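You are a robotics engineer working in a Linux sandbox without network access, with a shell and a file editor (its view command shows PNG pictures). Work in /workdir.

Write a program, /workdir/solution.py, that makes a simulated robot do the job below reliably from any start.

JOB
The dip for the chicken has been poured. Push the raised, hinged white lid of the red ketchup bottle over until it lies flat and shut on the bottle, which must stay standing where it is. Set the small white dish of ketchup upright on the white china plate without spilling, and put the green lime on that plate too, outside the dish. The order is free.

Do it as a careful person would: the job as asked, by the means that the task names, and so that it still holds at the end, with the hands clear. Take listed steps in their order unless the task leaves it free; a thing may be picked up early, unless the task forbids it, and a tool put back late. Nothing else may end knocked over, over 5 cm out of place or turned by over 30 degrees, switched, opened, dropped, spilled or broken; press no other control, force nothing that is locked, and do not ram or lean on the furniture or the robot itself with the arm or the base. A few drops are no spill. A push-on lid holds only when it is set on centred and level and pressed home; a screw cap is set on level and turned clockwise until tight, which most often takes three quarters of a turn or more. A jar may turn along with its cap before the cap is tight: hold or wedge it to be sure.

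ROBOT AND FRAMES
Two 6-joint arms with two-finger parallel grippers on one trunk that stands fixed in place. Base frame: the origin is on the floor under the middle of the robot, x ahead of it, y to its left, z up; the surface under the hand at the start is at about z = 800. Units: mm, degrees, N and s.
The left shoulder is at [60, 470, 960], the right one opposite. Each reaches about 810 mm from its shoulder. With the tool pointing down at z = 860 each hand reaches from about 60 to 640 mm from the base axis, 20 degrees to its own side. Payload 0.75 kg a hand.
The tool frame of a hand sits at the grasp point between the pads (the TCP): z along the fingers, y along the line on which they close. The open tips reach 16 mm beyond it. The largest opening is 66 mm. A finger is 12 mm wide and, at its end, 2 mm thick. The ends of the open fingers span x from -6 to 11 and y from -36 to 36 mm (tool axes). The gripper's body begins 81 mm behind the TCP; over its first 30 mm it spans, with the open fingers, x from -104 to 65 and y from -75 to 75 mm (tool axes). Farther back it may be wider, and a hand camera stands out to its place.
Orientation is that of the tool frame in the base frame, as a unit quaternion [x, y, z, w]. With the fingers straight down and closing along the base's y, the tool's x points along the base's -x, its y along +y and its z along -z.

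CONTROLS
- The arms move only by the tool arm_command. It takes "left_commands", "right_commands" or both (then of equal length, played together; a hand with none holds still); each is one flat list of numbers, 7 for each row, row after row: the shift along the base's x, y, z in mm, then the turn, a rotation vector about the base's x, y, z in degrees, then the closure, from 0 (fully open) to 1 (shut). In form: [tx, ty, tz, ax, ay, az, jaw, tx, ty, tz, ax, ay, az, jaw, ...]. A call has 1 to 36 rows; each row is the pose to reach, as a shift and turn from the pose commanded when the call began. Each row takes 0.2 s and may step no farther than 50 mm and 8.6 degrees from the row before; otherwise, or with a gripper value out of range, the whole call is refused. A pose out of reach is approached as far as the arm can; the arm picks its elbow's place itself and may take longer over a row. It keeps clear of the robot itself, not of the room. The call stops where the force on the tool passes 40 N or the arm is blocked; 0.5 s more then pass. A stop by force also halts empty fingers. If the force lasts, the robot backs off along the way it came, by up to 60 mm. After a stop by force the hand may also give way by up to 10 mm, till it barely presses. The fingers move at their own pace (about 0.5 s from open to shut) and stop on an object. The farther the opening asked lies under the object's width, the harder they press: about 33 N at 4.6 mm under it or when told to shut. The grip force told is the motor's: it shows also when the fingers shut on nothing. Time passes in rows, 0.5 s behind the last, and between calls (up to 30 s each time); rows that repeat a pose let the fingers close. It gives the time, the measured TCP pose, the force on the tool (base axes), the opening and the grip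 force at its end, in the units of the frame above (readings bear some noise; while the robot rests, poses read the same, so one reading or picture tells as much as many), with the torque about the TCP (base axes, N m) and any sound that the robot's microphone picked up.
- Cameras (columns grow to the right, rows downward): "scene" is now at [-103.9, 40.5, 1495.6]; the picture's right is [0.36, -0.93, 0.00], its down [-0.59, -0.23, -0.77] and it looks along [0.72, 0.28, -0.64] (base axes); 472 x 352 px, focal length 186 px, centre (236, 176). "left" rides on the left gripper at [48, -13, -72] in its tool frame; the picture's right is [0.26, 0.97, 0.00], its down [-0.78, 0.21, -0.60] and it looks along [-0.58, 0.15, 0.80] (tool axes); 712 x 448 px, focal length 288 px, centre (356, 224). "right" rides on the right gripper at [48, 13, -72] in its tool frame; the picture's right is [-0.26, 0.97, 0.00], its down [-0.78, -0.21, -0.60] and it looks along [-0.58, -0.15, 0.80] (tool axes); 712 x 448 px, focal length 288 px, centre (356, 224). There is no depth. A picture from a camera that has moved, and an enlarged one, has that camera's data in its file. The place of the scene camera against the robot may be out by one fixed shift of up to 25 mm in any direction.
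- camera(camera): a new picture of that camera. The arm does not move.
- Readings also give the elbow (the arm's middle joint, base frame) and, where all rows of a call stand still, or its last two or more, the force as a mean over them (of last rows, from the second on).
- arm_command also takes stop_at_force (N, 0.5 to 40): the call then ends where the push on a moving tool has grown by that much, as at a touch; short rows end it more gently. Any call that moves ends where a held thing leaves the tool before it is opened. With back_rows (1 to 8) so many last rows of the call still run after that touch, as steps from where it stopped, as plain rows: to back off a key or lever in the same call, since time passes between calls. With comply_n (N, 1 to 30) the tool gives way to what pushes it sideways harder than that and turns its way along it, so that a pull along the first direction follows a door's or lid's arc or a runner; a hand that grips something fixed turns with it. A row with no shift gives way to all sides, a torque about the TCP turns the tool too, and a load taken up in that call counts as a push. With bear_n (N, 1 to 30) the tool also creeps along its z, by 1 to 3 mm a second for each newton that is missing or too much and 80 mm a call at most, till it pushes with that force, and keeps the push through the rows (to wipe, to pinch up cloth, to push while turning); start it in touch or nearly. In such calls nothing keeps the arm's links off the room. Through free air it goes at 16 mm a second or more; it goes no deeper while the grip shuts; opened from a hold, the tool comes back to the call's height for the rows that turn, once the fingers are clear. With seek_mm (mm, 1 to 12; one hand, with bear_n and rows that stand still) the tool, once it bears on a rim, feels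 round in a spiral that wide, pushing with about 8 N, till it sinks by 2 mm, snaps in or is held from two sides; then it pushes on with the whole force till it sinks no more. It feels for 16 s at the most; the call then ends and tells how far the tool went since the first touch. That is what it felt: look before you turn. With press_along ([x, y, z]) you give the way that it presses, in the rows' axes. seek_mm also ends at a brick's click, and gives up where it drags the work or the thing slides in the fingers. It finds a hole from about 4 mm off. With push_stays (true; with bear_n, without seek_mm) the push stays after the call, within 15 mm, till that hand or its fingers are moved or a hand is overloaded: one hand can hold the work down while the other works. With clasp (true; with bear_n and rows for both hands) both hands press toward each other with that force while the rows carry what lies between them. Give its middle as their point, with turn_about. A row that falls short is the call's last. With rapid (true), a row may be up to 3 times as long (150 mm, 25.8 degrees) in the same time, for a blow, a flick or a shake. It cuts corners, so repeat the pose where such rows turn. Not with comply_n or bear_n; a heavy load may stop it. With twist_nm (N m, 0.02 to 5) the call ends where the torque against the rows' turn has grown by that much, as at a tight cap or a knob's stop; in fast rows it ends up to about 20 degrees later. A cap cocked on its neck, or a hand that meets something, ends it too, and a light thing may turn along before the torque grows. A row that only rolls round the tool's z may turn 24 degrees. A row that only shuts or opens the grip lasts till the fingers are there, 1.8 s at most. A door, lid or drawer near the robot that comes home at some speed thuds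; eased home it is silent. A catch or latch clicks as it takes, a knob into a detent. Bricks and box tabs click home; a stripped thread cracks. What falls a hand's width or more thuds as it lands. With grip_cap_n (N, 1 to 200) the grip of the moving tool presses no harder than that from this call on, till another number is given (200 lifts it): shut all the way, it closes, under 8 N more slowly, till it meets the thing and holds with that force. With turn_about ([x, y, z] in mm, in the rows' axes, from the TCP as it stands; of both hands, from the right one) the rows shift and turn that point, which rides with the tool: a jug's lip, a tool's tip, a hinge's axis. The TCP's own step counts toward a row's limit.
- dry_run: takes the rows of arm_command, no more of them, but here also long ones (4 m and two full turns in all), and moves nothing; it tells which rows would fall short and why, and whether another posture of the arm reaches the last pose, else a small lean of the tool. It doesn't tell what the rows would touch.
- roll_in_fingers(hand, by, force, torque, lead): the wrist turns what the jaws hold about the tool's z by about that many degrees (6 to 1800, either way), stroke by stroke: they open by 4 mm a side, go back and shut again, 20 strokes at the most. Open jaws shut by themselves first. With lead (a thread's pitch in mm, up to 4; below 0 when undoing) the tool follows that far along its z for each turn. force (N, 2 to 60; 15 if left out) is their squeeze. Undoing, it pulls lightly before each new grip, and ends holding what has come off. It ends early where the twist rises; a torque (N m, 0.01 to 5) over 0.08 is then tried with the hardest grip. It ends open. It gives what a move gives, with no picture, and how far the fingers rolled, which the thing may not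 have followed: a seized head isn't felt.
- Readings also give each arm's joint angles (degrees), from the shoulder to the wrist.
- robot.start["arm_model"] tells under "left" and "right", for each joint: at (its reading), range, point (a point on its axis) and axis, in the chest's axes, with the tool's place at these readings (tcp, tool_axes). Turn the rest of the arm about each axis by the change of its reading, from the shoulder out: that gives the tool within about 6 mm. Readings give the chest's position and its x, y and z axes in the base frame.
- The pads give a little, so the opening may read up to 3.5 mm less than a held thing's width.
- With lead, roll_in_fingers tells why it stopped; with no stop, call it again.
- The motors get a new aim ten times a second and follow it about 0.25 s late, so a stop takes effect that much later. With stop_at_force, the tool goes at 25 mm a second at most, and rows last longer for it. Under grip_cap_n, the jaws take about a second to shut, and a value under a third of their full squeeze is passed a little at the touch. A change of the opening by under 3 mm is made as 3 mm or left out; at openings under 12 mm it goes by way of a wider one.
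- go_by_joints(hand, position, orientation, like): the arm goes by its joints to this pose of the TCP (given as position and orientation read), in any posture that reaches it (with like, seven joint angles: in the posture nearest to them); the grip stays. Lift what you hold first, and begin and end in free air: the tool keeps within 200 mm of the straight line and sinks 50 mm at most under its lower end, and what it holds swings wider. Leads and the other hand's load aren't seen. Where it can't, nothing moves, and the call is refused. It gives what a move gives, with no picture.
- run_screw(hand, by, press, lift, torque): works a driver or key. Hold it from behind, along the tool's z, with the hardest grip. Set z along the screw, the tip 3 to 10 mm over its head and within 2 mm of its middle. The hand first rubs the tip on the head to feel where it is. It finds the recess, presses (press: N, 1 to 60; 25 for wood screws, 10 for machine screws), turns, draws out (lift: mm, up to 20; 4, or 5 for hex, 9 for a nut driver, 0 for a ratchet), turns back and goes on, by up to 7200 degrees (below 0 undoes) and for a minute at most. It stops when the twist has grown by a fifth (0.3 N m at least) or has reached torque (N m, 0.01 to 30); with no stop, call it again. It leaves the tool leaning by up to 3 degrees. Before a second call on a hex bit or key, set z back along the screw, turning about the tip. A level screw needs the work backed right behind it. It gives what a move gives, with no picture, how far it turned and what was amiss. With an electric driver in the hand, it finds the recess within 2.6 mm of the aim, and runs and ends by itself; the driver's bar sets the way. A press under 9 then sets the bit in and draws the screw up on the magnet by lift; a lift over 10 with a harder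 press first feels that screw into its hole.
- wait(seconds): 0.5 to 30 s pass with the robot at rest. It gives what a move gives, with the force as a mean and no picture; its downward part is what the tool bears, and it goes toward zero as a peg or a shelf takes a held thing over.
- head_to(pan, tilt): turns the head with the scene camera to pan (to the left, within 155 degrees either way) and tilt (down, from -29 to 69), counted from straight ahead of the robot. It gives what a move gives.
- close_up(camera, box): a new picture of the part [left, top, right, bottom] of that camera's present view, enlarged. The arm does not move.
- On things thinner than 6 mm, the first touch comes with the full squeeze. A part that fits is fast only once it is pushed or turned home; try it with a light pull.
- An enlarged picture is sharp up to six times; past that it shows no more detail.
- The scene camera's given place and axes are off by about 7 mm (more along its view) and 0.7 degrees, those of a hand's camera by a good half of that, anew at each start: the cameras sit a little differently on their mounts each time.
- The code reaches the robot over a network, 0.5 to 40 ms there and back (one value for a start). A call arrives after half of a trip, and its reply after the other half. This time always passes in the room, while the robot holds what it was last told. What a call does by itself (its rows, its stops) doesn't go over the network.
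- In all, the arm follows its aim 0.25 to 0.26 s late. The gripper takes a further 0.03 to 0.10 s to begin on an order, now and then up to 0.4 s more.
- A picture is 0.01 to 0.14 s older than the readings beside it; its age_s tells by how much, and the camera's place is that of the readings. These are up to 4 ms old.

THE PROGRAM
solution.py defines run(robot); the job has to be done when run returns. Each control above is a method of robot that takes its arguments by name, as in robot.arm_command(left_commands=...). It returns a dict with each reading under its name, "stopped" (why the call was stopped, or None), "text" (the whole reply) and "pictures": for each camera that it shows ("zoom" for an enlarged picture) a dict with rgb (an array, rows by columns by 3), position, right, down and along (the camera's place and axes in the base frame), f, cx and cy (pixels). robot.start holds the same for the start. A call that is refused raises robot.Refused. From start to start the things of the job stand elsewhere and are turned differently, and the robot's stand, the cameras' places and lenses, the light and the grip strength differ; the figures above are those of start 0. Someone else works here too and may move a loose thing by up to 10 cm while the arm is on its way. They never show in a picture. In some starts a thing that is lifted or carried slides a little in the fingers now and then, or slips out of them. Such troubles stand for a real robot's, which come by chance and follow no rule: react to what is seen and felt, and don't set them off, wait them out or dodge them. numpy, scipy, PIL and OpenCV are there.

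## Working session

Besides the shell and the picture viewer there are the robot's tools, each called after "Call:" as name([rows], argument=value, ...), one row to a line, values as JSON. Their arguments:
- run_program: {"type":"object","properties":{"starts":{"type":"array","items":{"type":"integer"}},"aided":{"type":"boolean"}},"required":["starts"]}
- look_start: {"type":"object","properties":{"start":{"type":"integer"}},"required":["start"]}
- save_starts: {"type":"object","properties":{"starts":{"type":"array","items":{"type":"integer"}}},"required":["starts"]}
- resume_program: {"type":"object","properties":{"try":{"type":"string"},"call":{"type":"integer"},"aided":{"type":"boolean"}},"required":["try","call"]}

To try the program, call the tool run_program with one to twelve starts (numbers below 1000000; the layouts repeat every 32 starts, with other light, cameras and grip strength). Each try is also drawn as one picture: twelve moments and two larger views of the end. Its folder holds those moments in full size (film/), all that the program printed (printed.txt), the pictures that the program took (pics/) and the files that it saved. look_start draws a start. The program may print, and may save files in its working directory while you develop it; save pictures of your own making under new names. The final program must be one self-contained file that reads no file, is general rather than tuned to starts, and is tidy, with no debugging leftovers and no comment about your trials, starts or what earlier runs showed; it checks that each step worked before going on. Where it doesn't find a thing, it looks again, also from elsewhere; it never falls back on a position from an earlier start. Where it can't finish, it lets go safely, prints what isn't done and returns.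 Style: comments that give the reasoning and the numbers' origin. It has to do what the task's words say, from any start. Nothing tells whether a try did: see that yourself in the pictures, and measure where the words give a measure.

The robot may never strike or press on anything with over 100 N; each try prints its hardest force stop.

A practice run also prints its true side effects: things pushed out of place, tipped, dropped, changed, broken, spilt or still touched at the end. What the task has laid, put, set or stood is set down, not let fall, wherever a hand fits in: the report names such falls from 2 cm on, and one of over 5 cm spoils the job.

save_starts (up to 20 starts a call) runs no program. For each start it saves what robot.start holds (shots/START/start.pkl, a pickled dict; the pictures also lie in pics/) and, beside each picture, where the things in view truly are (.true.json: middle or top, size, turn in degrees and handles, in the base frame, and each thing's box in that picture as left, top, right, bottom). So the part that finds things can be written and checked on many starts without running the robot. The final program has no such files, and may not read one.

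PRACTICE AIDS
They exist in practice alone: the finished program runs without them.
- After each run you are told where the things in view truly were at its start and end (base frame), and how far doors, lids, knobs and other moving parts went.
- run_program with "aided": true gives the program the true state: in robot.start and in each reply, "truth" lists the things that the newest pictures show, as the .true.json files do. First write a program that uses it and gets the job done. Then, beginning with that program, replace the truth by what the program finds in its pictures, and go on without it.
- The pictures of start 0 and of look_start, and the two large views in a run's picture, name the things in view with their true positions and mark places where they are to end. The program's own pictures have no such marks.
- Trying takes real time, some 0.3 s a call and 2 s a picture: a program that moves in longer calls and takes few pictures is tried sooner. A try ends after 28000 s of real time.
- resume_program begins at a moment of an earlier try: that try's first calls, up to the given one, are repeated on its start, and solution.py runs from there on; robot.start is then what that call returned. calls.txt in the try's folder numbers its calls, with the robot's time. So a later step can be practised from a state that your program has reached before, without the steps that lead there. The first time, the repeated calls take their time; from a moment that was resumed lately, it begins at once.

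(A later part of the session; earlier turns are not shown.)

```bash
cd /workdir; cat dev/mk.sh; wc -l dev/p1.py dev/p2.py dev/p3.py solution.py; cat dev/p1.py
```

```text
#!/bin/bash
cd /workdir/dev; cat p1.py p2.py p3.py > ../solution.py; python -c "import ast;ast.parse(open('/workdir/solution.py').read())"
   286 dev/p1.py
   215 dev/p2.py
   716 dev/p3.py
  1217 solution.py
  2434 total
"""Shut the ketchup bottle's lid, then set the dip dish and the lime on the plate.

The left arm does all of it.  The head camera tells roughly where things are.
The arm's readings are some millimetres and degrees off, so every approach is
measured again with the hand camera, against the fingertips that it also sees.
Units are mm, degrees and N; a thing's place is the middle of its underside.
"""
from collections import namedtuple
from itertools import product

import cv2
import numpy as np
from scipy import ndimage
from scipy.optimize import least_squares
from scipy.spatial.transform import Rotation
import pickle, time  # dev
LOG = open("log.txt", "w"); PICS = []; DATA = []; LAST = {}; SEEN = []  # dev
np.set_printoptions(precision=1, suppress=True, linewidth=200)  # dev
def log(*a): print(*a, file=LOG, flush=True)  # dev
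def truth(r):  # dev
    out = [f"{t['name'][-6:]} {[round(v) for v in t['centre']]} " + (f"ang {t['now']}" if "now" in t else f"y{t['yaw']:.0f} t{t['tilt']}") for t in r.get("truth", []) if t["name"].startswith(("tomato", "dip", "serving", "lime"))]  # dev
    new = [o for o in sorted(out) if o not in SEEN[-12:]]; SEEN.extend(new)  # dev
    if new: log("      TRUE", " | ".join(new))  # dev

UP = np.array([0.0, 0.0, 1.0])
COUNTER = 800.0


class Setback(Exception):
    """A step did not work; it may after a fresh look."""


# ---------------------------------------------------------------- geometry

def turn(axis, degrees):
    return Rotation.from_rotvec(np.asarray(axis, float) * degrees, degrees=True).as_matrix()


def rotvec(matrix):
    return Rotation.from_matrix(matrix).as_rotvec(degrees=True)


def heading(degrees):
    return np.array([np.cos(np.radians(degrees)), np.sin(np.radians(degrees)), 0.0])


def bearing(vector):
    return np.degrees(np.arctan2(vector[1], vector[0]))


def flat(vector):
    """Length on the counter's plane."""
    return np.linalg.norm(np.asarray(vector)[..., :2], axis=-1)


def uprighting(up):
    """The turn that brings a slightly tilted axis upright."""
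    return turn(np.cross(up, UP), np.degrees(1))


def lean(towards, tilt=0.0):
    """Fingers down, swung by tilt to the heading given, closing across it.

    The hand camera is then on the side that the fingers point away from.
    """
    return turn(UP, towards) @ turn([0, 1, 0], 180.0 - tilt)


def circle(radius, height, count=120):
    a = np.linspace(0, 2 * np.pi, count, endpoint=False)
    return np.column_stack([radius * np.cos(a), radius * np.sin(a), np.full(count, height)])


def turned(profile, count=120):
    """Points on a round body with this (radius, height) profile."""
    return np.concatenate([circle(r, h, count) for r, h in profile])


# --------------------------------------------------------------- the things
# All sizes are measured from the hand camera's pictures.

PLATE = turned([(95, 24), (95, 22.5)], 180)
PLATE_FLOOR = 6.0                 # height of the flat middle, 54 mm in radius
DISH = turned([(42.5, 29.3), (41.7, 30), (40.3, 22), (36.5, 14), (30, 6)])
DISH_MOUTH = circle(39.7, 29.7)
KETCHUP = circle(35.0, 17.0)
WALL_SLOPE = 14.0                 # the dish's wall flares by this near the rim
PINCH = (36.3, 20.0)              # radius and height of the fingertips on it
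LIME_HEIGHT = 46.0
LIME = turned([(np.cos(a), np.sin(a)) for a in np.radians(np.arange(-84, 85, 7))], 60)
LIME = LIME * [28.2, 24.0, 23.5]  # about its middle, the long axis along x
CAP = turned([(21, 180.7), (21, 195.5)])
LID_TOP = 207.7
LID = turned([(21, 196.7), (21, LID_TOP - 1.5), (19.5, LID_TOP)])
HINGE = np.array([20.0, 0.0, 197.0])


CAMERA = np.array([48.0, -13.0, -72.0])     # the left hand's camera, in the tool's axes


def finger(side, width):
    """Corners of a wedge round one finger, in the tool's axes."""
    return np.array([[x, side * (width / 2 + y), z]
                     for z, half, thick in ((16, 5, 1.5), (-45, 17, 30))
                     for x in (-half, half) for y in (0, thick)])


def hand_points(width):
    """Points all over the fingers, the gripper's body and the wrist."""
    wedges = [finger(side, width) for side in (-1, 1)]
    fingers = [w[:4] + s * (w[4:] - w[:4]) for w in wedges for s in np.linspace(0, 1.5, 7)]
    body = [[x, y, z] for x in np.linspace(-104, 75, 8) for y in np.linspace(-75, 75, 7)
            for z in (-81, -120)]
    return np.concatenate(fingers + [body, turned([(60, -160), (60, -200)], 12)])


# ------------------------------------------------------------------ the arm

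UPPER, FORE, WRIST, BEND = 305.9, 300.0, 199.8, 11.25   # from robot.start["arm_model"]
# The joints' ranges less a margin; the wrist stays bent, as it is singular when straight.
LOWEST = np.array([-165, -95, 22, -120, 11, -168])
HIGHEST = np.array([165, 64, 172, 120, 120, 168])
STILL = np.array([0.08, 0.08, 0.12, 0.4, 0.25, 0.4])    # joint errors worth about 1 mm
STIFFNESS = np.array([150, 140, 215, 10, 37, 10.0])     # N m per radian, measured


def slack(q):
    """How far each joint sags, and how far friction holds it back, in degrees.

    Both grow with the weight that the joint bears; the factors are fitted to
    the difference between commanded and read joint angles.
    """
    upper, fore, tool = np.sin(np.radians([q[1] + BEND, q[1] + q[2], q[1] + q[2] + q[4]]))
    sag = [0, 1.1 * upper + 0.72 * fore + 0.31 * tool, 0.33 * fore + 0.08 * tool, 0, 0.2 * tool, 0]
    drag = [0.19, max(0.42 * upper + 0.88 * fore, 0.4), 0.48, 0.15, 0.2, 0.25]
    return np.array(sag), np.array(drag)


class Arm:
    """One arm, driven so that it comes to rest where it is sent.

    Commands are planned by joints, where sag and friction can be added in
    advance, and what is left over is learnt from each move.
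    """

    def __init__(self, robot, name):
        self.robot, self.name = robot, name
        self.side = 1 if name == "left" else -1
        self.shoulder = np.array([60.0, 470.0 * self.side, 960.0])
        self.level = np.eye(3)      # turns the tool's orientation as read into the true one
        self.sag, self.drag = np.zeros(6), np.zeros(6)
        self.opening = 66.0
        self.heard = ""
        self.read(robot.start)
        self.anchor()

    def read(self, reply):
        self.p = np.array(reply[self.name + "_position"], float)
        self.read_axes = Rotation.from_quat(reply[self.name + "_orientation"]).as_matrix()
        self.q = np.array(reply[self.name + "_joint angles"], float)[[0, 1, 3, 4, 5, 6]]
        self.width = reply[self.name + "_width"]
        self.reply = reply  # dev

    @property
    def axes(self):
        return self.level @ self.read_axes

    def towards(self, point):
        return bearing(point - self.shoulder)

    def pose_of(self, q):
        swing = turn(UP, -self.side * q[0])
        fore = swing @ turn([0, 1, 0], q[1] + q[2])
        hand = Rotation.from_euler("ZYZ", q[3:] * [-self.side, 1, -self.side], degrees=True)
        axes = fore @ hand.as_matrix()
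        upper = swing @ turn([0, 1, 0], q[1] + BEND)
        return self.shoulder + UPPER * upper[:, 2] + FORE * fore[:, 2] + WRIST * axes[:, 2], axes

    def joints_for(self, p, axes, leeway=0.0):
        """Joint angles for a pose, or None where they are out of range by more than leeway."""
        axes = self.level.T @ axes
        wrist = p - WRIST * axes[:, 2] - self.shoulder
        cosine = (wrist @ wrist - UPPER ** 2 - FORE ** 2) / (2 * UPPER * FORE)
        if abs(cosine) > 1:
            return None
        elbow = np.arccos(cosine)
        rise = np.arctan2(flat(wrist), wrist[2]) - np.arctan2(FORE * np.sin(elbow), UPPER + FORE * cosine)
        fore = turn(UP, bearing(wrist)) @ turn([0, 1, 0], np.degrees(rise + elbow))
        hand = Rotation.from_matrix(fore.T @ axes).as_euler("ZYZ", degrees=True)
        q = np.r_[-self.side * bearing(wrist), np.degrees(rise) - BEND, np.degrees(elbow) + BEND,
                  hand * [-self.side, 1, -self.side]]
        return q if (q > LOWEST - leeway).all() and (q < HIGHEST + leeway).all() else None

    def anchor(self, rise=3.0):
        """Make the commanded pose known: rows count from it, and no reading tells it."""
        self.aim = self.q - slack(self.q)[0] - self.sag
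        p, axes = self.pose_of(self.aim)
        p = p + rise * UP
        self.read(self.robot.go_by_joints(
            hand=self.name, position=p.tolist(),
            orientation=Rotation.from_matrix(axes).as_quat().tolist()))
        for _ in range(4):
            here, turned_to = self.pose_of(self.aim)
            miss = np.r_[p - here, rotvec(axes @ turned_to.T)]
            self.aim += np.linalg.lstsq(self.jacobian(self.aim), miss, rcond=None)[0]

    def jacobian(self, q):
        """The tool's shift (mm) and turn (degrees) for a degree of each joint."""
        p, axes = self.pose_of(q)
        moved = [self.pose_of(q + 0.01 * step) for step in np.eye(6)]
        return np.array([np.r_[m - p, rotvec(a @ axes.T)] for m, a in moved]).T / 0.01

    def send(self, aims, **options):
        """Command these joint angles in turn, in rows within the step limits."""
        rows, last = [], self.aim
        for aim in aims:
            (p, axes), (to, to_axes) = self.pose_of(last), self.pose_of(aim)
            count = 1 + int(max(np.linalg.norm(to - p) / 42, np.linalg.norm(rotvec(to_axes @ axes.T)) / 7.5))
            rows += list(np.linspace(last, aim, count + 1)[1:])
            last = aim
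        for first in range(0, len(rows), 36):
            part = rows[first:first + 36]
            p, axes = self.pose_of(self.aim)
            commands = [[*(to - p), *rotvec(to_axes @ axes.T), 1 - self.opening / 66]
                        for to, to_axes in map(self.pose_of, part)]
            reply = self.robot.arm_command(
                **{self.name + "_commands": np.ravel(commands).tolist()}, **options)
            self.read(reply)
            self.aim = part[-1]
            self.heard += " ".join(line for line in reply["text"].split("\n") if "heard" in line)
            extra = [l for l in reply["text"].split("\n") if not l.startswith(("left_", "right_", "chest", "head", "clock", "left joints", "right joints", "stops so"))]  # dev
            if extra: log("   !!", extra, reply["stopped"])  # dev
            if reply["stopped"] or "out of reach" in reply["text"]:
                self.anchor(12.0)
                raise Setback("the arm was stopped: %s" % (reply["stopped"] or "out of reach"))

    def grip(self, opening, rows=3, **options):
        self.opening = opening
        self.send([self.aim] * rows, **options)
        log("grip", opening, "->", self.width, self.reply[self.name + "_grasp_force"]); truth(self.reply)  # dev

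    def between(self, poses, step, start=None):
        """Poses along straight legs through those given, a step or 5 degrees apart."""
        p, axes = start or (self.p, self.axes)
        way = []
        for to, to_axes in poses:
            twist = rotvec(to_axes @ axes.T)
            count = 1 + int(max(np.linalg.norm(to - p) / step, np.linalg.norm(twist) / 5))
            way += [(p + s * (to - p), turn(twist, s) @ axes) for s in np.linspace(0, 1, count + 1)[1:]]
            p, axes = to, to_axes
        return way

    def move(self, *poses, step=22.0, free=True):
        """Go through the poses, a step in each row; free says that nothing is touched."""
        goals = [self.joints_for(*pose, leeway=4.0) for pose in self.between(poses, step)]
        if any(goal is None for goal in goals):
            raise Setback("a pose is out of reach")
        q, aim, way, aims = self.q, self.aim, np.zeros(6), []
        q0 = self.q  # dev
        for goal in goals:
            # A joint is turned round only where that is worth a millimetre.
            moving = (abs(goal - q) > STILL) | (np.sign(goal - q) == way)
            way = np.where(moving, np.sign(goal - q), way)
            q = np.where(moving, goal, q)
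            sag, drag = slack(goal)
            aim = np.where(moving, goal - sag - self.sag + way * drag * (1 + self.drag), aim)
            aims.append(aim)
        self.send(aims + [aim])
        if free:
            miss = (self.q - q) * abs(way)
            self.sag += 0.45 * miss
            self.drag = np.clip(self.drag - 0.2 * way * miss / drag, -0.4, 0.5)
        DATA.append((self.q, self.q - self.aim, way, self.q - q0, free))  # dev
        log(f"  t={self.reply['clock']} to", poses[-1][0], "err", self.p - poses[-1][0], rotvec(self.axes @ poses[-1][1].T), "F", np.array(self.reply[self.name + "_ft_force"]), "w", self.width, "q", self.q.round().astype(int), way.astype(int))  # dev

    def press(self, force, stray):
        """Press down harder by this force, and take back a sideways stray of the tool.

        The command moves on by just what the joints yield under that force.
        """
        jacobian = self.jacobian(self.q)
        lever = np.degrees(jacobian[2]) / 1000      # metres for a radian
        back = np.linalg.solve(jacobian, np.r_[stray[:2], np.zeros(4)])
        aim = self.aim - np.degrees(force * lever / STIFFNESS) - back
        self.send([(self.aim + aim) / 2, aim, aim])
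        log("press", force, stray, self.p, np.array(self.reply[self.name + "_ft_force"]), self.heard); truth(self.reply)  # dev
```

```bash
cd /workdir; cat dev/p2.py
```

```text
# ------------------------------------------------------------------- seeing

class View:
    """A picture, the pinhole camera that took it, and the colours in it."""

    def __init__(self, picture):
        self.origin = np.array(picture["position"], float)
        axes = np.column_stack([picture["right"], picture["down"], picture["along"]])
        self.axes = Rotation.from_matrix(axes).as_matrix()
        self.f = float(picture["f"])
        self.centre = np.array([picture["cx"], picture["cy"]], float) - 0.5
        rgb = cv2.GaussianBlur(picture["rgb"].astype(np.float32), (0, 0), 0.7)
        r, g, b = np.moveaxis(rgb, 2, 0)
        low, self.bright = rgb.min(2), rgb.max(2)
        self.free = np.ones(r.shape, np.float32)    # 0 where the hand is in the way
        # Ratios, so that the light's strength matters little.  The onion is bluer
        # than ketchup, and the pale green of walls and steel is far bluer than the lime.
        self.colour = {
            "white": np.clip((low - 50) / 90, 0, 1) * (low > 0.55 * self.bright),
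            "red": (r > 50) & (g < 0.45 * r) & (b < g + 0.12 * r),
            "green": (g > 45) & (b < 0.55 * g) & (r < 1.02 * g) & (r > 0.3 * g),
        }
        # Each of these falls off at the edge of a thing of that colour.
        self.shade = {"white": low, "pale": 60 * np.log(low + 20), "red": r - g, "green": g - b}

    def pixel(self, points):
        d = (np.asarray(points) - self.origin) @ self.axes
        return self.centre + self.f * d[..., :2] / np.maximum(d[..., 2:], 1.0)

    def sample(self, image, pixels):
        uv = np.clip(pixels, -9, 9999).astype(np.float32)
        return cv2.remap(image.astype(np.float32), uv[..., 0], uv[..., 1], cv2.INTER_LINEAR)

    def hide(self, points):
        hull = cv2.convexHull(self.pixel(points).astype(np.int32))
        cv2.fillConvexPoly(self.free, hull, 0)
        cv2.polylines(self.free, [hull], True, 0, 9)

    def box(self, points):
        """The box round these points, for a close-up."""
        pixels = np.clip(self.pixel(points), 0, self.free.shape[::-1])
        return np.r_[pixels.min(0), pixels.max(0)].astype(int).tolist()


# What each thing looks like from above, as rings round its axis: the colour,
# the ring's height and radii, and the colour's share there that scores 0 and 1.
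# The plate's dark outer ring rules out the larger cooker lid, and the want of
# red round the dish rules out the bottle's label.
LOOKS = {
    "plate": [("white", 20, 62, 85, 0, 1), ("white", 24, 105, 120, 0.9, 0)],
    "dish": [("red", 18, 0, 24, 0.2, 1), ("white", 28, 35, 43, 0.05, 0.4), ("red", 18, 48, 75, 0.15, 0)],
    "lime": [("green", 23, 0, 18, 0, 1), ("green", 23, 38, 50, 0.7, 0)],
    "bottle": [("red", 115, 0, 21, 0, 1), ("red", 143, 0, 9, 0, 1), ("white", 180, 0, 14, 0, 1)],
    "cap": [("red", 150, 0, 9, 0, 1), ("white", 190, 0, 18, 0, 1)],
}
CELL = 3.0


def grid(middle, span):
    steps = np.arange(-span, span + 0.1, CELL)
    x, y = np.meshgrid(middle[0] + steps, middle[1] + steps, indexing="ij")
    return np.dstack([x, y, np.full(x.shape, middle[2])])


def spot(view, thing, near, span):
    """The place within span of near that looks most like the thing, and its score (0 to 1)."""
    places = grid(near, span + 120)
    score = 1.0 * (flat(places - near) <= span)
    for colour, height, inner, outer, bad, good in LOOKS[thing]:
        pixels = view.pixel(places + height * UP)
        free = view.sample(view.free, pixels)
        radius = flat(grid([0, 0, 0], outer // CELL * CELL))
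        ring = ((radius >= inner) & (radius <= outer)).astype(np.float32)
        ring /= ring.sum()
        hits = cv2.filter2D(free * view.sample(view.colour[colour], pixels), -1, ring)
        share = hits / np.maximum(cv2.filter2D(free, -1, ring), 0.35)
        score *= np.clip((share - bad) / (good - bad), 0, 1)
    score = cv2.GaussianBlur(score, (0, 0), 1.5)
    best = np.unravel_index(score.argmax(), score.shape)
    return places[best], score[best]


AROUND = circle(1, 0, 72)[:, :2]


def support(view, points):
    """How far the points reach in each direction of the picture."""
    return view.pixel(points) @ AROUND.T


def within(view, points, body):
    return (support(view, points) < support(view, body).max(0)).all(1)


def edges(view, shade, pixels, reach):
    """For outline pixels, how far outward the sharpest fall in shade lies, and its size."""
    t = np.arange(-reach - 1, reach + 1.01, 0.5)
    line = pixels[:, None] + AROUND[:, None] * t[:, None]
    side = (AROUND[:, ::-1] * [1, -1])[:, None]
    value = sum(view.sample(view.shade[shade], line + k * side) for k in (-1, 0, 1)) / 3
    free = view.sample(view.free, line) > 0.99
    fall = (value[:, :-4] - value[:, 4:]) * (free[:, :-4] & free[:, 4:])
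    k = np.clip(fall.argmax(1), 1, fall.shape[1] - 2)
    a, b, c = (fall[np.arange(len(k)), k + j] for j in (-1, 0, 1))
    return t[k + 2] + np.clip(0.25 * (a - c) / np.minimum(a - 2 * b + c, -1e-6), -0.5, 0.5), b


Fit = namedtuple("Fit", "x on_edges in_view")


def fit(view, model, start, spread, capture=10.0, tolerance=1.0):
    """Fit a model's outlines to the picture's edges, from coarse to fine.

    model(x) lists convex parts as (shade, points, test of which points show).
    x is held near start by spread, and edges are sought up to capture (mm) away.
    Gives x, the number of outline points that lie within tolerance (pixels) of
    an edge, and the number that were in view.
    """
    x = np.array(start, float)
    distance = np.linalg.norm(model(x)[0][1].mean(0) - view.origin)
    for reach in np.geomspace(capture * view.f / distance, 2.5, 6):
        picks, normals, wanted, in_view = [], [], [], 0
        for shade, points, shows in model(x):
            index = support(view, points).argmax(0)
            pixels = view.pixel(points[index])
            usable = (view.sample(view.free, pixels[None])[0] > 0.99) & shows(points[index])
            offset, strength = edges(view, shade, pixels, reach)
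            good = usable & (strength > 12)     # well over the cameras' grain
            picks.append(index[good])
            normals.append(AROUND[good])
            wanted.append(((pixels * AROUND).sum(1) + offset)[good])
            in_view += usable.sum()
        normals, wanted = np.concatenate(normals), np.concatenate(wanted)

        def misses(x):
            points = np.concatenate([part[1][index] for part, index in zip(model(x), picks)])
            return (view.pixel(points) * normals).sum(1) - wanted

        def cost(x):    # Cauchy's loss, so that foreign edges pull little
            miss, scale = misses(x), tolerance * reach / 5
            return np.r_[np.sign(miss) * scale * np.sqrt(np.log1p((miss / scale) ** 2)),
                         (x - start) / spread]

        x = least_squares(cost, x, max_nfev=12, xtol=1e-4, ftol=1e-4).x
    return Fit(x, (abs(misses(x)) < tolerance).sum(), in_view)


def all_show(points):
    return np.ones(len(points), bool)


def tipped(x):
    """The turn by the small tilt about x and y that follows the place in a model's numbers."""
    return turn([x[3], x[4], 0], 1)


def plate_model(view):
    """x: place, tilt about x and y."""
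    return lambda x: [("white", x[:3] + PLATE @ tipped(x).T, all_show)]


def dish_model(view):
    """x: place, tilt about x and y.  The near wall hides some of the ketchup's edge."""
    def model(x):
        body, ketchup, mouth = (x[:3] + part @ tipped(x).T for part in (DISH, KETCHUP, DISH_MOUTH))
        return [("white", body, all_show),
                ("red", ketchup, lambda points: within(view, points, mouth)),
                ("red", mouth, lambda points: within(view, points, ketchup))]
    return model


def lime_model(view):
    """x: place, heading of the long axis."""
    return lambda x: [("green", x[:3] + LIME_HEIGHT / 2 * UP + LIME @ turn(UP, x[3]).T, all_show)]


def cap_model(view):
    """x: the bottle's place, the cap's tilt about x and y, the hinge's heading, the lid's angle."""
    def model(x):
        lid = HINGE + (LID - HINGE) @ turn([0, 1, 0], np.clip(x[6], -4, 150)).T
        pivot, axes = HINGE[2] * UP, tipped(x) @ turn(UP, x[5])
        cap, lid = (x[:3] + pivot + (part - pivot) @ axes.T for part in (CAP, lid))
        return [("pale", cap, lambda points: ~within(view, points, lid)),
                ("pale", lid, lambda points: ~within(view, points, cap))]
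    return model


def mount_shift(view, p, axes, width):
    """Where the hand camera really sits, as a shift in the tool's axes, or None.

    view shows both fingertips dark against the plate.  Each is compared with
    its two inner corners, in the directions in which those stand out farthest.
    """
    dark = view.bright < 0.45 * np.percentile(view.bright, 70)      # shadows are lighter
    labels, count = ndimage.label(dark)
    if count < 2:
        return None
    largest = 1 + np.argsort(np.bincount(labels.ravel())[1:])[-2:]
    blobs = sorted((np.argwhere(labels == k)[:, ::-1] for k in largest), key=lambda b: b[:, 0].mean())
    fans = [np.array([heading(a)[:2] for a in fan])
            for fan in ((-60, -40, -20, 0, 10), (-100, -120, -140, -155, -168))]
    # Blur rounds a corner off by about 0.7 pixels.
    seen = np.ravel([(blob @ fan.T).max(0) + 0.7 for blob, fan in zip(blobs, fans)])

    def misses(shift):
        corners = [p + (finger(side, width)[[0, 2]] - shift) @ axes.T for side in (-1, 1)]
        return np.ravel([(view.pixel(c) @ fan.T).max(0) for c, fan in zip(corners, fans)]) - seen

    result = least_squares(misses, np.zeros(3))
    log("mount", result.x, result.fun * 100 / view.f)  # dev
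    # The tips are about 100 mm from the camera; a good fit is within half a millimetre there.
    good = abs(result.fun).max() * 100 / view.f < 0.6 and np.linalg.norm(result.x) < 16
    return result.x if good else None
```

```bash
cd /workdir; sed -n 1,360p dev/p3.py
```

```text
# ------------------------------------------------------------------ the job

# The plate's well is about 130 mm across and the dish and the lime take 140 at
# the height of the dish's rim, so they go on opposite sides of the middle.
DISH_OFF_MIDDLE = 24.0
LIME_FROM_DISH = 73.0
RADIUS = {"plate": 95.0, "dish": 43.0, "lime": 29.0}
LOW_CARRY = 40.0                  # clears the plate's rim (24 mm), and a slip falls little
HIGH_CARRY = 64.0                 # clears a lime or a garlic bulb too
FRONT = 240.0                     # nothing is carried nearer to the counter's front edge than this x
RETREAT = 50.0                    # takes the fingertips above the dish's rim and the lime
LIME_GRIP = 16.0                  # N: ample for a 70 g fruit, and no bruise
HELD_WIDTH = {"dish": 0.7, "lime": 33.0}    # fingers narrower than this have lost the thing


class Job:
    def __init__(self, robot):
        self.robot = robot
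        self.arm = None
        self.mount = np.zeros(3)        # the hand camera's shift on its mount
        self.scene_shift = np.zeros(3)  # from the head camera's places to the hand's
        self.at = {}                    # where each thing was last seen
        self.clutter = np.zeros((0, 3))
        self.wall = 600.0               # the left wall's y, kept cautious until it is seen
        self.hinge, self.lid_angle = None, 110.0
        self.lime_heading = 0.0
        self.dish_up = UP
        self.dish_up_in_tool = None     # known once the dish has been taken up
        self.dish_on_plate = None       # the dish's offset from the plate's middle
        self.grasp_axes = None
        self.held = None                # what the hand holds, where in the tool's axes,
        self.in_tool = None             # and where it was taken from
        self.taken_from = None
        self.done = set()

    # ---- looking

    def survey(self, *things):
        """Find the things with the head camera, turning the head until all have shown."""
        missing = list(things)
        for pan, tilt in ((15, 50), (35, 55), (-5, 42), (20, 68)):
            self.robot.head_to(pan=pan, tilt=tilt)
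            view = View(self.robot.camera(camera="scene")["pictures"]["scene"])
            view.origin += self.scene_shift
            for thing in tuple(missing):
                place, score = spot(view, thing, np.array([380.0, 200.0, COUNTER]), 480)
                log("survey", thing, place, round(score, 2))  # dev
                if score > 0.55:
                    self.at[thing] = place
                    missing.remove(thing)
            if not len(self.clutter):
                self.map_clutter(view)
            if not missing:
                return
        raise Setback("could not find the " + " and the ".join(missing))

    def map_clutter(self, view):
        """Note all that stands out from the dark counter, and the wall on the left."""
        places = grid([450.0, 350.0, COUNTER + 15], 450)
        bright = cv2.medianBlur(view.sample(view.bright, view.pixel(places)), 5)
        ahead = abs(places[:, 0, 0] - 450) < 170
        stands_out = bright > 1.6 * np.percentile(bright[ahead], 35) + 12
        walled = (stands_out[ahead].mean(0) > 0.8) & (places[0, :, 1] > self.arm.shoulder[1])
        if walled.any():
            self.wall = places[0, walled.argmax(), 1]
        for thing in RADIUS.keys() & self.at.keys():
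            stands_out &= flat(places - self.at[thing]) > RADIUS[thing] + 16
        # Slivers under 15 mm wide are blurred edges and gleams.
        stands_out = ndimage.binary_opening(stands_out, np.ones((5, 5)))
        self.clutter = places[::2, ::2][stands_out[::2, ::2]]
        log("wall", self.wall, "clutter", len(self.clutter))  # dev

    def gaps(self, places, *things):
        """For each place, its distances from every bit of clutter and from the edges of these things."""
        places = np.atleast_2d(places)[:, None]
        edges = [flat(places - self.at[thing]) - RADIUS[thing] for thing in things if thing in self.at]
        return np.hstack([flat(places - self.clutter), *edges])

    def on_plate(self, thing, within):
        return thing in self.at and flat(self.at[thing] - self.at["plate"]) < within

    def look(self, box=None):
        """A picture of the hand camera, or a close-up, placed as truly as is known."""
        arm = self.arm
        if box is None:
            picture = self.robot.camera(camera=arm.name)["pictures"][arm.name]
        else:
            picture = self.robot.close_up(camera=arm.name, box=box)["pictures"]["zoom"]
        view = View(picture)
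        view.origin = arm.p + arm.level @ (view.origin + arm.read_axes @ self.mount - arm.p)
        view.axes = arm.level @ view.axes
        for side in (-1, 1):
            view.hide(arm.p + finger(side, arm.width) @ arm.axes.T)
        PICS.append(dict(pic=picture, origin=view.origin.copy(), axes=view.axes.copy(), p=arm.p, R=arm.axes, w=arm.width, fits=[], truth=LAST.get("truth"))); view.note = PICS[-1]["fits"]; truth(LAST)  # dev
        return view

    def best_fit(self, view, thing, model, extras, spread, least, **options):
        """Fit the thing where it was last seen; failing that, round about and where its colours are.

        extras are first guesses for the model's numbers after the place, and
        least is the number of outline points that must lie on edges.
        """
        known = self.at["bottle" if thing == "cap" else thing]

        def fits_from(places):
            return [fit(view, model, np.r_[place, extra], spread, **options)
                    for place in places for extra in extras]

        def merit(result):
            return result.on_edges - (result.in_view - result.on_edges)

        results = fits_from([known])
        best = max(results, key=merit)
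        if best.on_edges < max(least, 0.8 * best.in_view):
            round_about = known + circle(20, 0, 6) @ view.axes.T
            results += fits_from([best.x[:3], spot(view, thing, known, 150)[0], *round_about])
        # The size gives the distance, so a wrong thing comes out at a wrong height.
        good = [result for result in results
                if merit(result) >= 0 and result.on_edges >= least and abs(result.x[2] - known[2]) < 35]
        best = max(good or results, key=merit); log(f"see {thing} #{len(PICS) - 1}", *best, "searched" * (len(results) > len(extras)), "FAILED" * (not good)); view.note.append((thing, best.x))  # dev
        return max(good, key=merit).x if good else None

    def relevel(self, view, x):
        """What stands flat but looks tilted shows the tilt of the hand's readings."""
        back, arm = tipped(x).T, self.arm
        arm.level = back @ arm.level
        view.origin, view.axes = arm.p + back @ (view.origin - arm.p), back @ view.axes
        log("level", rotvec(arm.level))  # dev
        return arm.p + back @ (x[:3] - arm.p)

    def could_be_flat(self, x):
        """The readings are off by up to 7 degrees; what looks more tilted than 11 really is."""
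        return flat(rotvec(tipped(x).T @ self.arm.level)) < 11

    def see_plate(self, view):
        # Past a held thing only short arcs of the rim show, too little to tell its height and tilt well.
        spread, least = ([30, 30, 8, 3, 3], 6) if self.held else ([30, 30, 30, 5, 5], 25)
        x = self.best_fit(view, "plate", plate_model(view), [(0, 0)], spread, least, capture=25.0)
        if x is None or not self.could_be_flat(x):
            return False
        self.at["plate"] = x[:3] if self.held else self.relevel(view, x)
        return True

    def see_dish(self, view):
        # In the fingers it tilts little, and against the plate its outline says little about that.
        tilt = 1.5 if self.held else 5
        guess = rotvec(uprighting(self.dish_up).T)[:2]
        # Ketchup that has been shaken has a ragged edge, hence the wider tolerance.
        x = self.best_fit(view, "dish", dish_model(view), [guess], [30, 30, 30, tilt, tilt], 30, tolerance=2.0)
        if x is None:
            return False
        self.at["dish"], self.dish_up = x[:3], tipped(x) @ UP
        may_lean = self.held or (self.dish_up_in_tool is not None and self.on_plate("dish", 160))
        if not may_lean and self.could_be_flat(x):
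            self.at["dish"], self.dish_up = self.relevel(view, x), UP
        return True

    def see_lime(self, view):
        # A lime is only roughly an ellipsoid, hence the wider tolerance.
        headings = [(self.lime_heading + a,) for a in (0, 60, 120)]
        x = self.best_fit(view, "lime", lime_model(view), headings, [30, 30, 30, 60], 22, tolerance=2.5)
        if x is None:
            return False
        self.at["lime"], self.lime_heading = x[:3], x[3]
        return True

    def see_cap(self, view, angles=(0, 30, 70, 110, 145), play=20.0):
        """angles are first guesses for the lid, and play says how loosely they hold."""
        guesses = [(0, 0, self.hinge or 0.0, angle) for angle in angles]
        if self.hinge is None:
            guesses += [(0, 0, a, 110) for a in range(30, 360, 30)]
        spread = [30, 30, 30, 4, 4, 8, play]
        x = self.best_fit(view, "cap", cap_model(view), guesses, spread, 36, capture=13.0)
        if x is None:
            return False
        self.at["bottle"], self.lid_angle = x[:3], x[6]
        if self.lid_angle > 45:     # a lid that lies nearly flat hardly shows its hinge or the tilt
            pivot = HINGE[2] * UP
            self.at["bottle"] = self.relevel(view, np.r_[x[:3] + pivot, x[3:5]]) - pivot
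        if self.lid_angle > 45 or self.hinge is None:
            self.hinge = x[5]
        return True

    def find(self, thing, vantage, see):
        """Go to look at a thing until it is seen where it was expected; gives that view."""
        lost = thing not in self.at
        for _ in range(4):
            if lost:
                self.stand_clear()
                self.survey(thing)
            expected = self.at[thing]
            self.travel(*vantage())
            view = self.look()
            lost = not see(view)
            if not lost and flat(self.at[thing] - expected) < 25:
                return view
        raise Setback("could not get a good look at the " + thing)

    # ---- choosing poses

    def room(self, p, axes):
        """The hand's distance from the bottle and the wall."""
        points = p + hand_points(self.arm.width) @ axes.T
        if "bottle" not in self.at:
            return self.wall - points[:, 1].max()
        height = points[:, 2] - self.at["bottle"][2]
        # The body is 82 mm wide; a raised lid stands out by 47 mm and up to 240.
        radius, top = (47, 240) if self.lid_angle > 20 else (np.where(height < 170, 43, 25), 212)
        gap = np.hypot(np.maximum(flat(points - self.at["bottle"]) - radius, 0), np.maximum(height - top, 0))
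        return min(gap.min(), self.wall - points[:, 1].max())

    def awkwardness(self, pose, touching):
        """Small for a pose with room round the hand and joints far from their ends."""
        q = self.arm.joints_for(*pose)
        room = np.inf if touching else self.room(*pose)
        if q is None or room < 10:
            return np.inf
        return ((q[5] / 110) ** 2 + (q[3] / 60) ** 2 + (max(35 - q[4], 0) / 15) ** 2
                + (max(abs(q[2] - 100) - 50, 0) / 9) ** 2 + (max(50 - room, 0) / 15) ** 2)

    def choose(self, options, what, touching=False):
        """Of (poses, extra cost) pairs, the poses that suit the arm best.

        touching says that they are meant to touch the bottle.
        """
        costs = [max(self.awkwardness(pose, touching) for pose in poses) + extra for poses, extra in options]
        if not np.isfinite(min(costs)):
            raise Setback("the arm cannot reach to " + what)
        log("choose", what, int(np.argmin(costs)), round(min(costs), 2))  # dev
        return options[int(np.argmin(costs))][0]

    def raised(self, p, axes, height):
        """Joints for a pose lifted to this height, and drawn in if the arm is too short for that."""
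        for inward in (0, 15, 30, 50):
            lifted = np.r_[p[:2], max(p[2], height)] - inward * heading(self.arm.towards(p))
            q = self.arm.joints_for(lifted, axes)
            if q is not None:
                return q
        return None

    def travel(self, p, axes):
        """Take the empty hand to a pose: up, across by the joints while it opens, and down."""
        arm = self.arm
        if self.held:
            raise Setback("the hand still holds the " + self.held)
        least = min(35, self.room(arm.p, arm.axes) - 3, self.room(p, axes) - 3)
        for height in COUNTER + np.array([105, 135, 170, 210, 250, 290, 325, 360]):
            start, end = self.raised(arm.p, arm.axes, height), self.raised(p, axes, height)
            if start is None or end is None:
                continue
            count = 2 + int(abs(end - start).max() / 4)
            across = [(e, arm.level @ a) for e, a in map(arm.pose_of, np.linspace(start, end, count))]
            if all(self.room(*pose) > least and pose[0][2] > COUNTER + 95 for pose in across):
                if across[0][0][2] > arm.p[2] + 5:
                    arm.move(across[0])     # the fingers open only once they are clear
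                arm.opening = 66.0
                arm.move(*across[1:], (p, axes), step=35.0)
                return
        raise Setback("no clear way for the hand")

    def stand_clear(self):
        """Lift the hand to the left, out of the head camera's view of the counter."""
        p = np.array([300.0, 400.0, COUNTER + 300])
        self.travel(p, lean(self.arm.towards(p)))

    # ---- getting ready

    def take_arms(self):
        right = Arm(self.robot, "right")
        if right.p[1] > -400:       # it may start above the bottle
            right.move((np.array([280.0, -470.0, max(right.p[2], 1150.0)]), right.axes), step=35.0)
        self.arm = Arm(self.robot, "left")

    def over_plate(self):
        """From here the whole plate shows, behind the fingertips."""
        towards = self.arm.towards(self.at["plate"])
        leans = [(lean(towards + a, tilt), tilt / 10) for a in (0, -30, 30) for tilt in (0, 12, 24)]
        return self.choose([([(self.at["plate"] + 15 * UP - axes @ [-52, 17, 150], axes)], extra)
                            for axes, extra in leans], "the plate")[0]

    def calibrate(self):
        """Find the hand camera's true place from the fingertips, seen against the plate."""
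        arm = self.arm
        for opening in (44.0, 32.0, 38.0):
            self.find("plate", self.over_plate, self.see_plate)
            # The line of sight through the tips is to meet the plate's middle.
            p, axes = self.over_plate()
            arm.opening = opening
            arm.move((p + axes @ [18, 0, 22], axes))
            tips = np.concatenate([finger(side, arm.width)[:4] for side in (-1, 1)])
            window = np.concatenate([tips + [x, y, 0] for x in (-11, 11) for y in (-9, 9)])
            view = self.look(self.look().box(arm.p + window @ arm.axes.T))
            shift = mount_shift(view, arm.p, arm.axes, arm.width)
            if shift is not None:
                self.mount += shift
                self.see_plate(self.look())
                return
        raise Setback("the fingertips do not show against the plate")

    # ---- the lid

    def cap_vantage(self, distance):
        """Look down at the cap from its side, which shows the lid's angle and has the counter behind it.

        The camera looks 37 degrees off the fingers; the cap is put 20 degrees
        above the picture's middle, clear of them and of the picture's edge.
        """
        top = self.at["bottle"] + LID_TOP * UP
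        options = []
        for aside, down in product((20, 10, 0), (42, 38, 34, 30, 26)):
            towards = self.arm.towards(top) - aside
            axes = lean(towards - 8, 90 - down - 37 + 20)
            camera = top - distance * lean(towards, 90 - down)[:, 2]
            options.append(([(camera - axes @ CAMERA, axes)], (42 - down) / 5 + (20 - aside) / 15))
        return self.choose(options, "look at the cap")[0]

    def find_cap(self):
        """From afar the first time; that look also tells how far the head camera's places are out."""
        from_scene = self.at.get("bottle") if self.hinge is None else None
        self.find("bottle", lambda: self.cap_vantage(205 if self.hinge is None else 172), self.see_cap)
        if from_scene is not None and flat(self.at["bottle"] - from_scene) < 40:
            self.scene_shift = (self.at["bottle"] - from_scene) * [1, 1, 0]
            for thing in {"dish", "lime"} & self.at.keys():
                self.at[thing] = self.at[thing] + self.scene_shift
            self.clutter += self.scene_shift

    def check_cap(self, within, angles, play):
        """Measure the cap afresh; it should be about where it was."""
        expected = self.at["bottle"]
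        if not self.see_cap(self.look(), angles, play) or flat(self.at["bottle"] - expected) > within:
            raise Setback("the cap is not where it was")

    def on_lid(self, angle, radius, gap=0.0):
        """A point off the top of the lid when it is open by this angle, so far from the hinge."""
        point = HINGE + turn([0, 1, 0], angle) @ [-radius, 0, LID_TOP - HINGE[2] + gap]
        return self.at["bottle"] + turn(UP, self.hinge) @ point

    def swinging(self, axes):
        """Poses above the lid, astride it, close behind it and along its arc.

        They are for the far finger's lower inner corner.  The arc widens from 29
        to 36 mm (the lid ends at 41): the finger has good leverage there, and as
        it slides outward its friction helps the lid over.
        """
        arc = [self.on_lid(angle, 37 - angle / 14) for angle in np.linspace(self.lid_angle, 12, 11)]
        back = heading(self.hinge)
        astride, behind = arc[0] + 26 * back, arc[0] + 14 * back + 3 * UP
        above = np.r_[astride[:2], self.at["bottle"][2] + 288]
        corner = axes @ [-5, 33 * np.sign(axes[:, 1] @ back), 16]
        return [(point - corner, axes) for point in [above, astride, behind] + arc]

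    def swing_lid(self):
        """Straddle the lid with the open fingers pointing along its hinge, and swing it onto its catch.

        The flat inside of one finger then pushes square to the lid.  A finger
        that slanted across it could jam on its edge, and about half a newton
        up there tips the bottle.  The camera rides on top, to look down on the cap.
        """
        arm = self.arm
```

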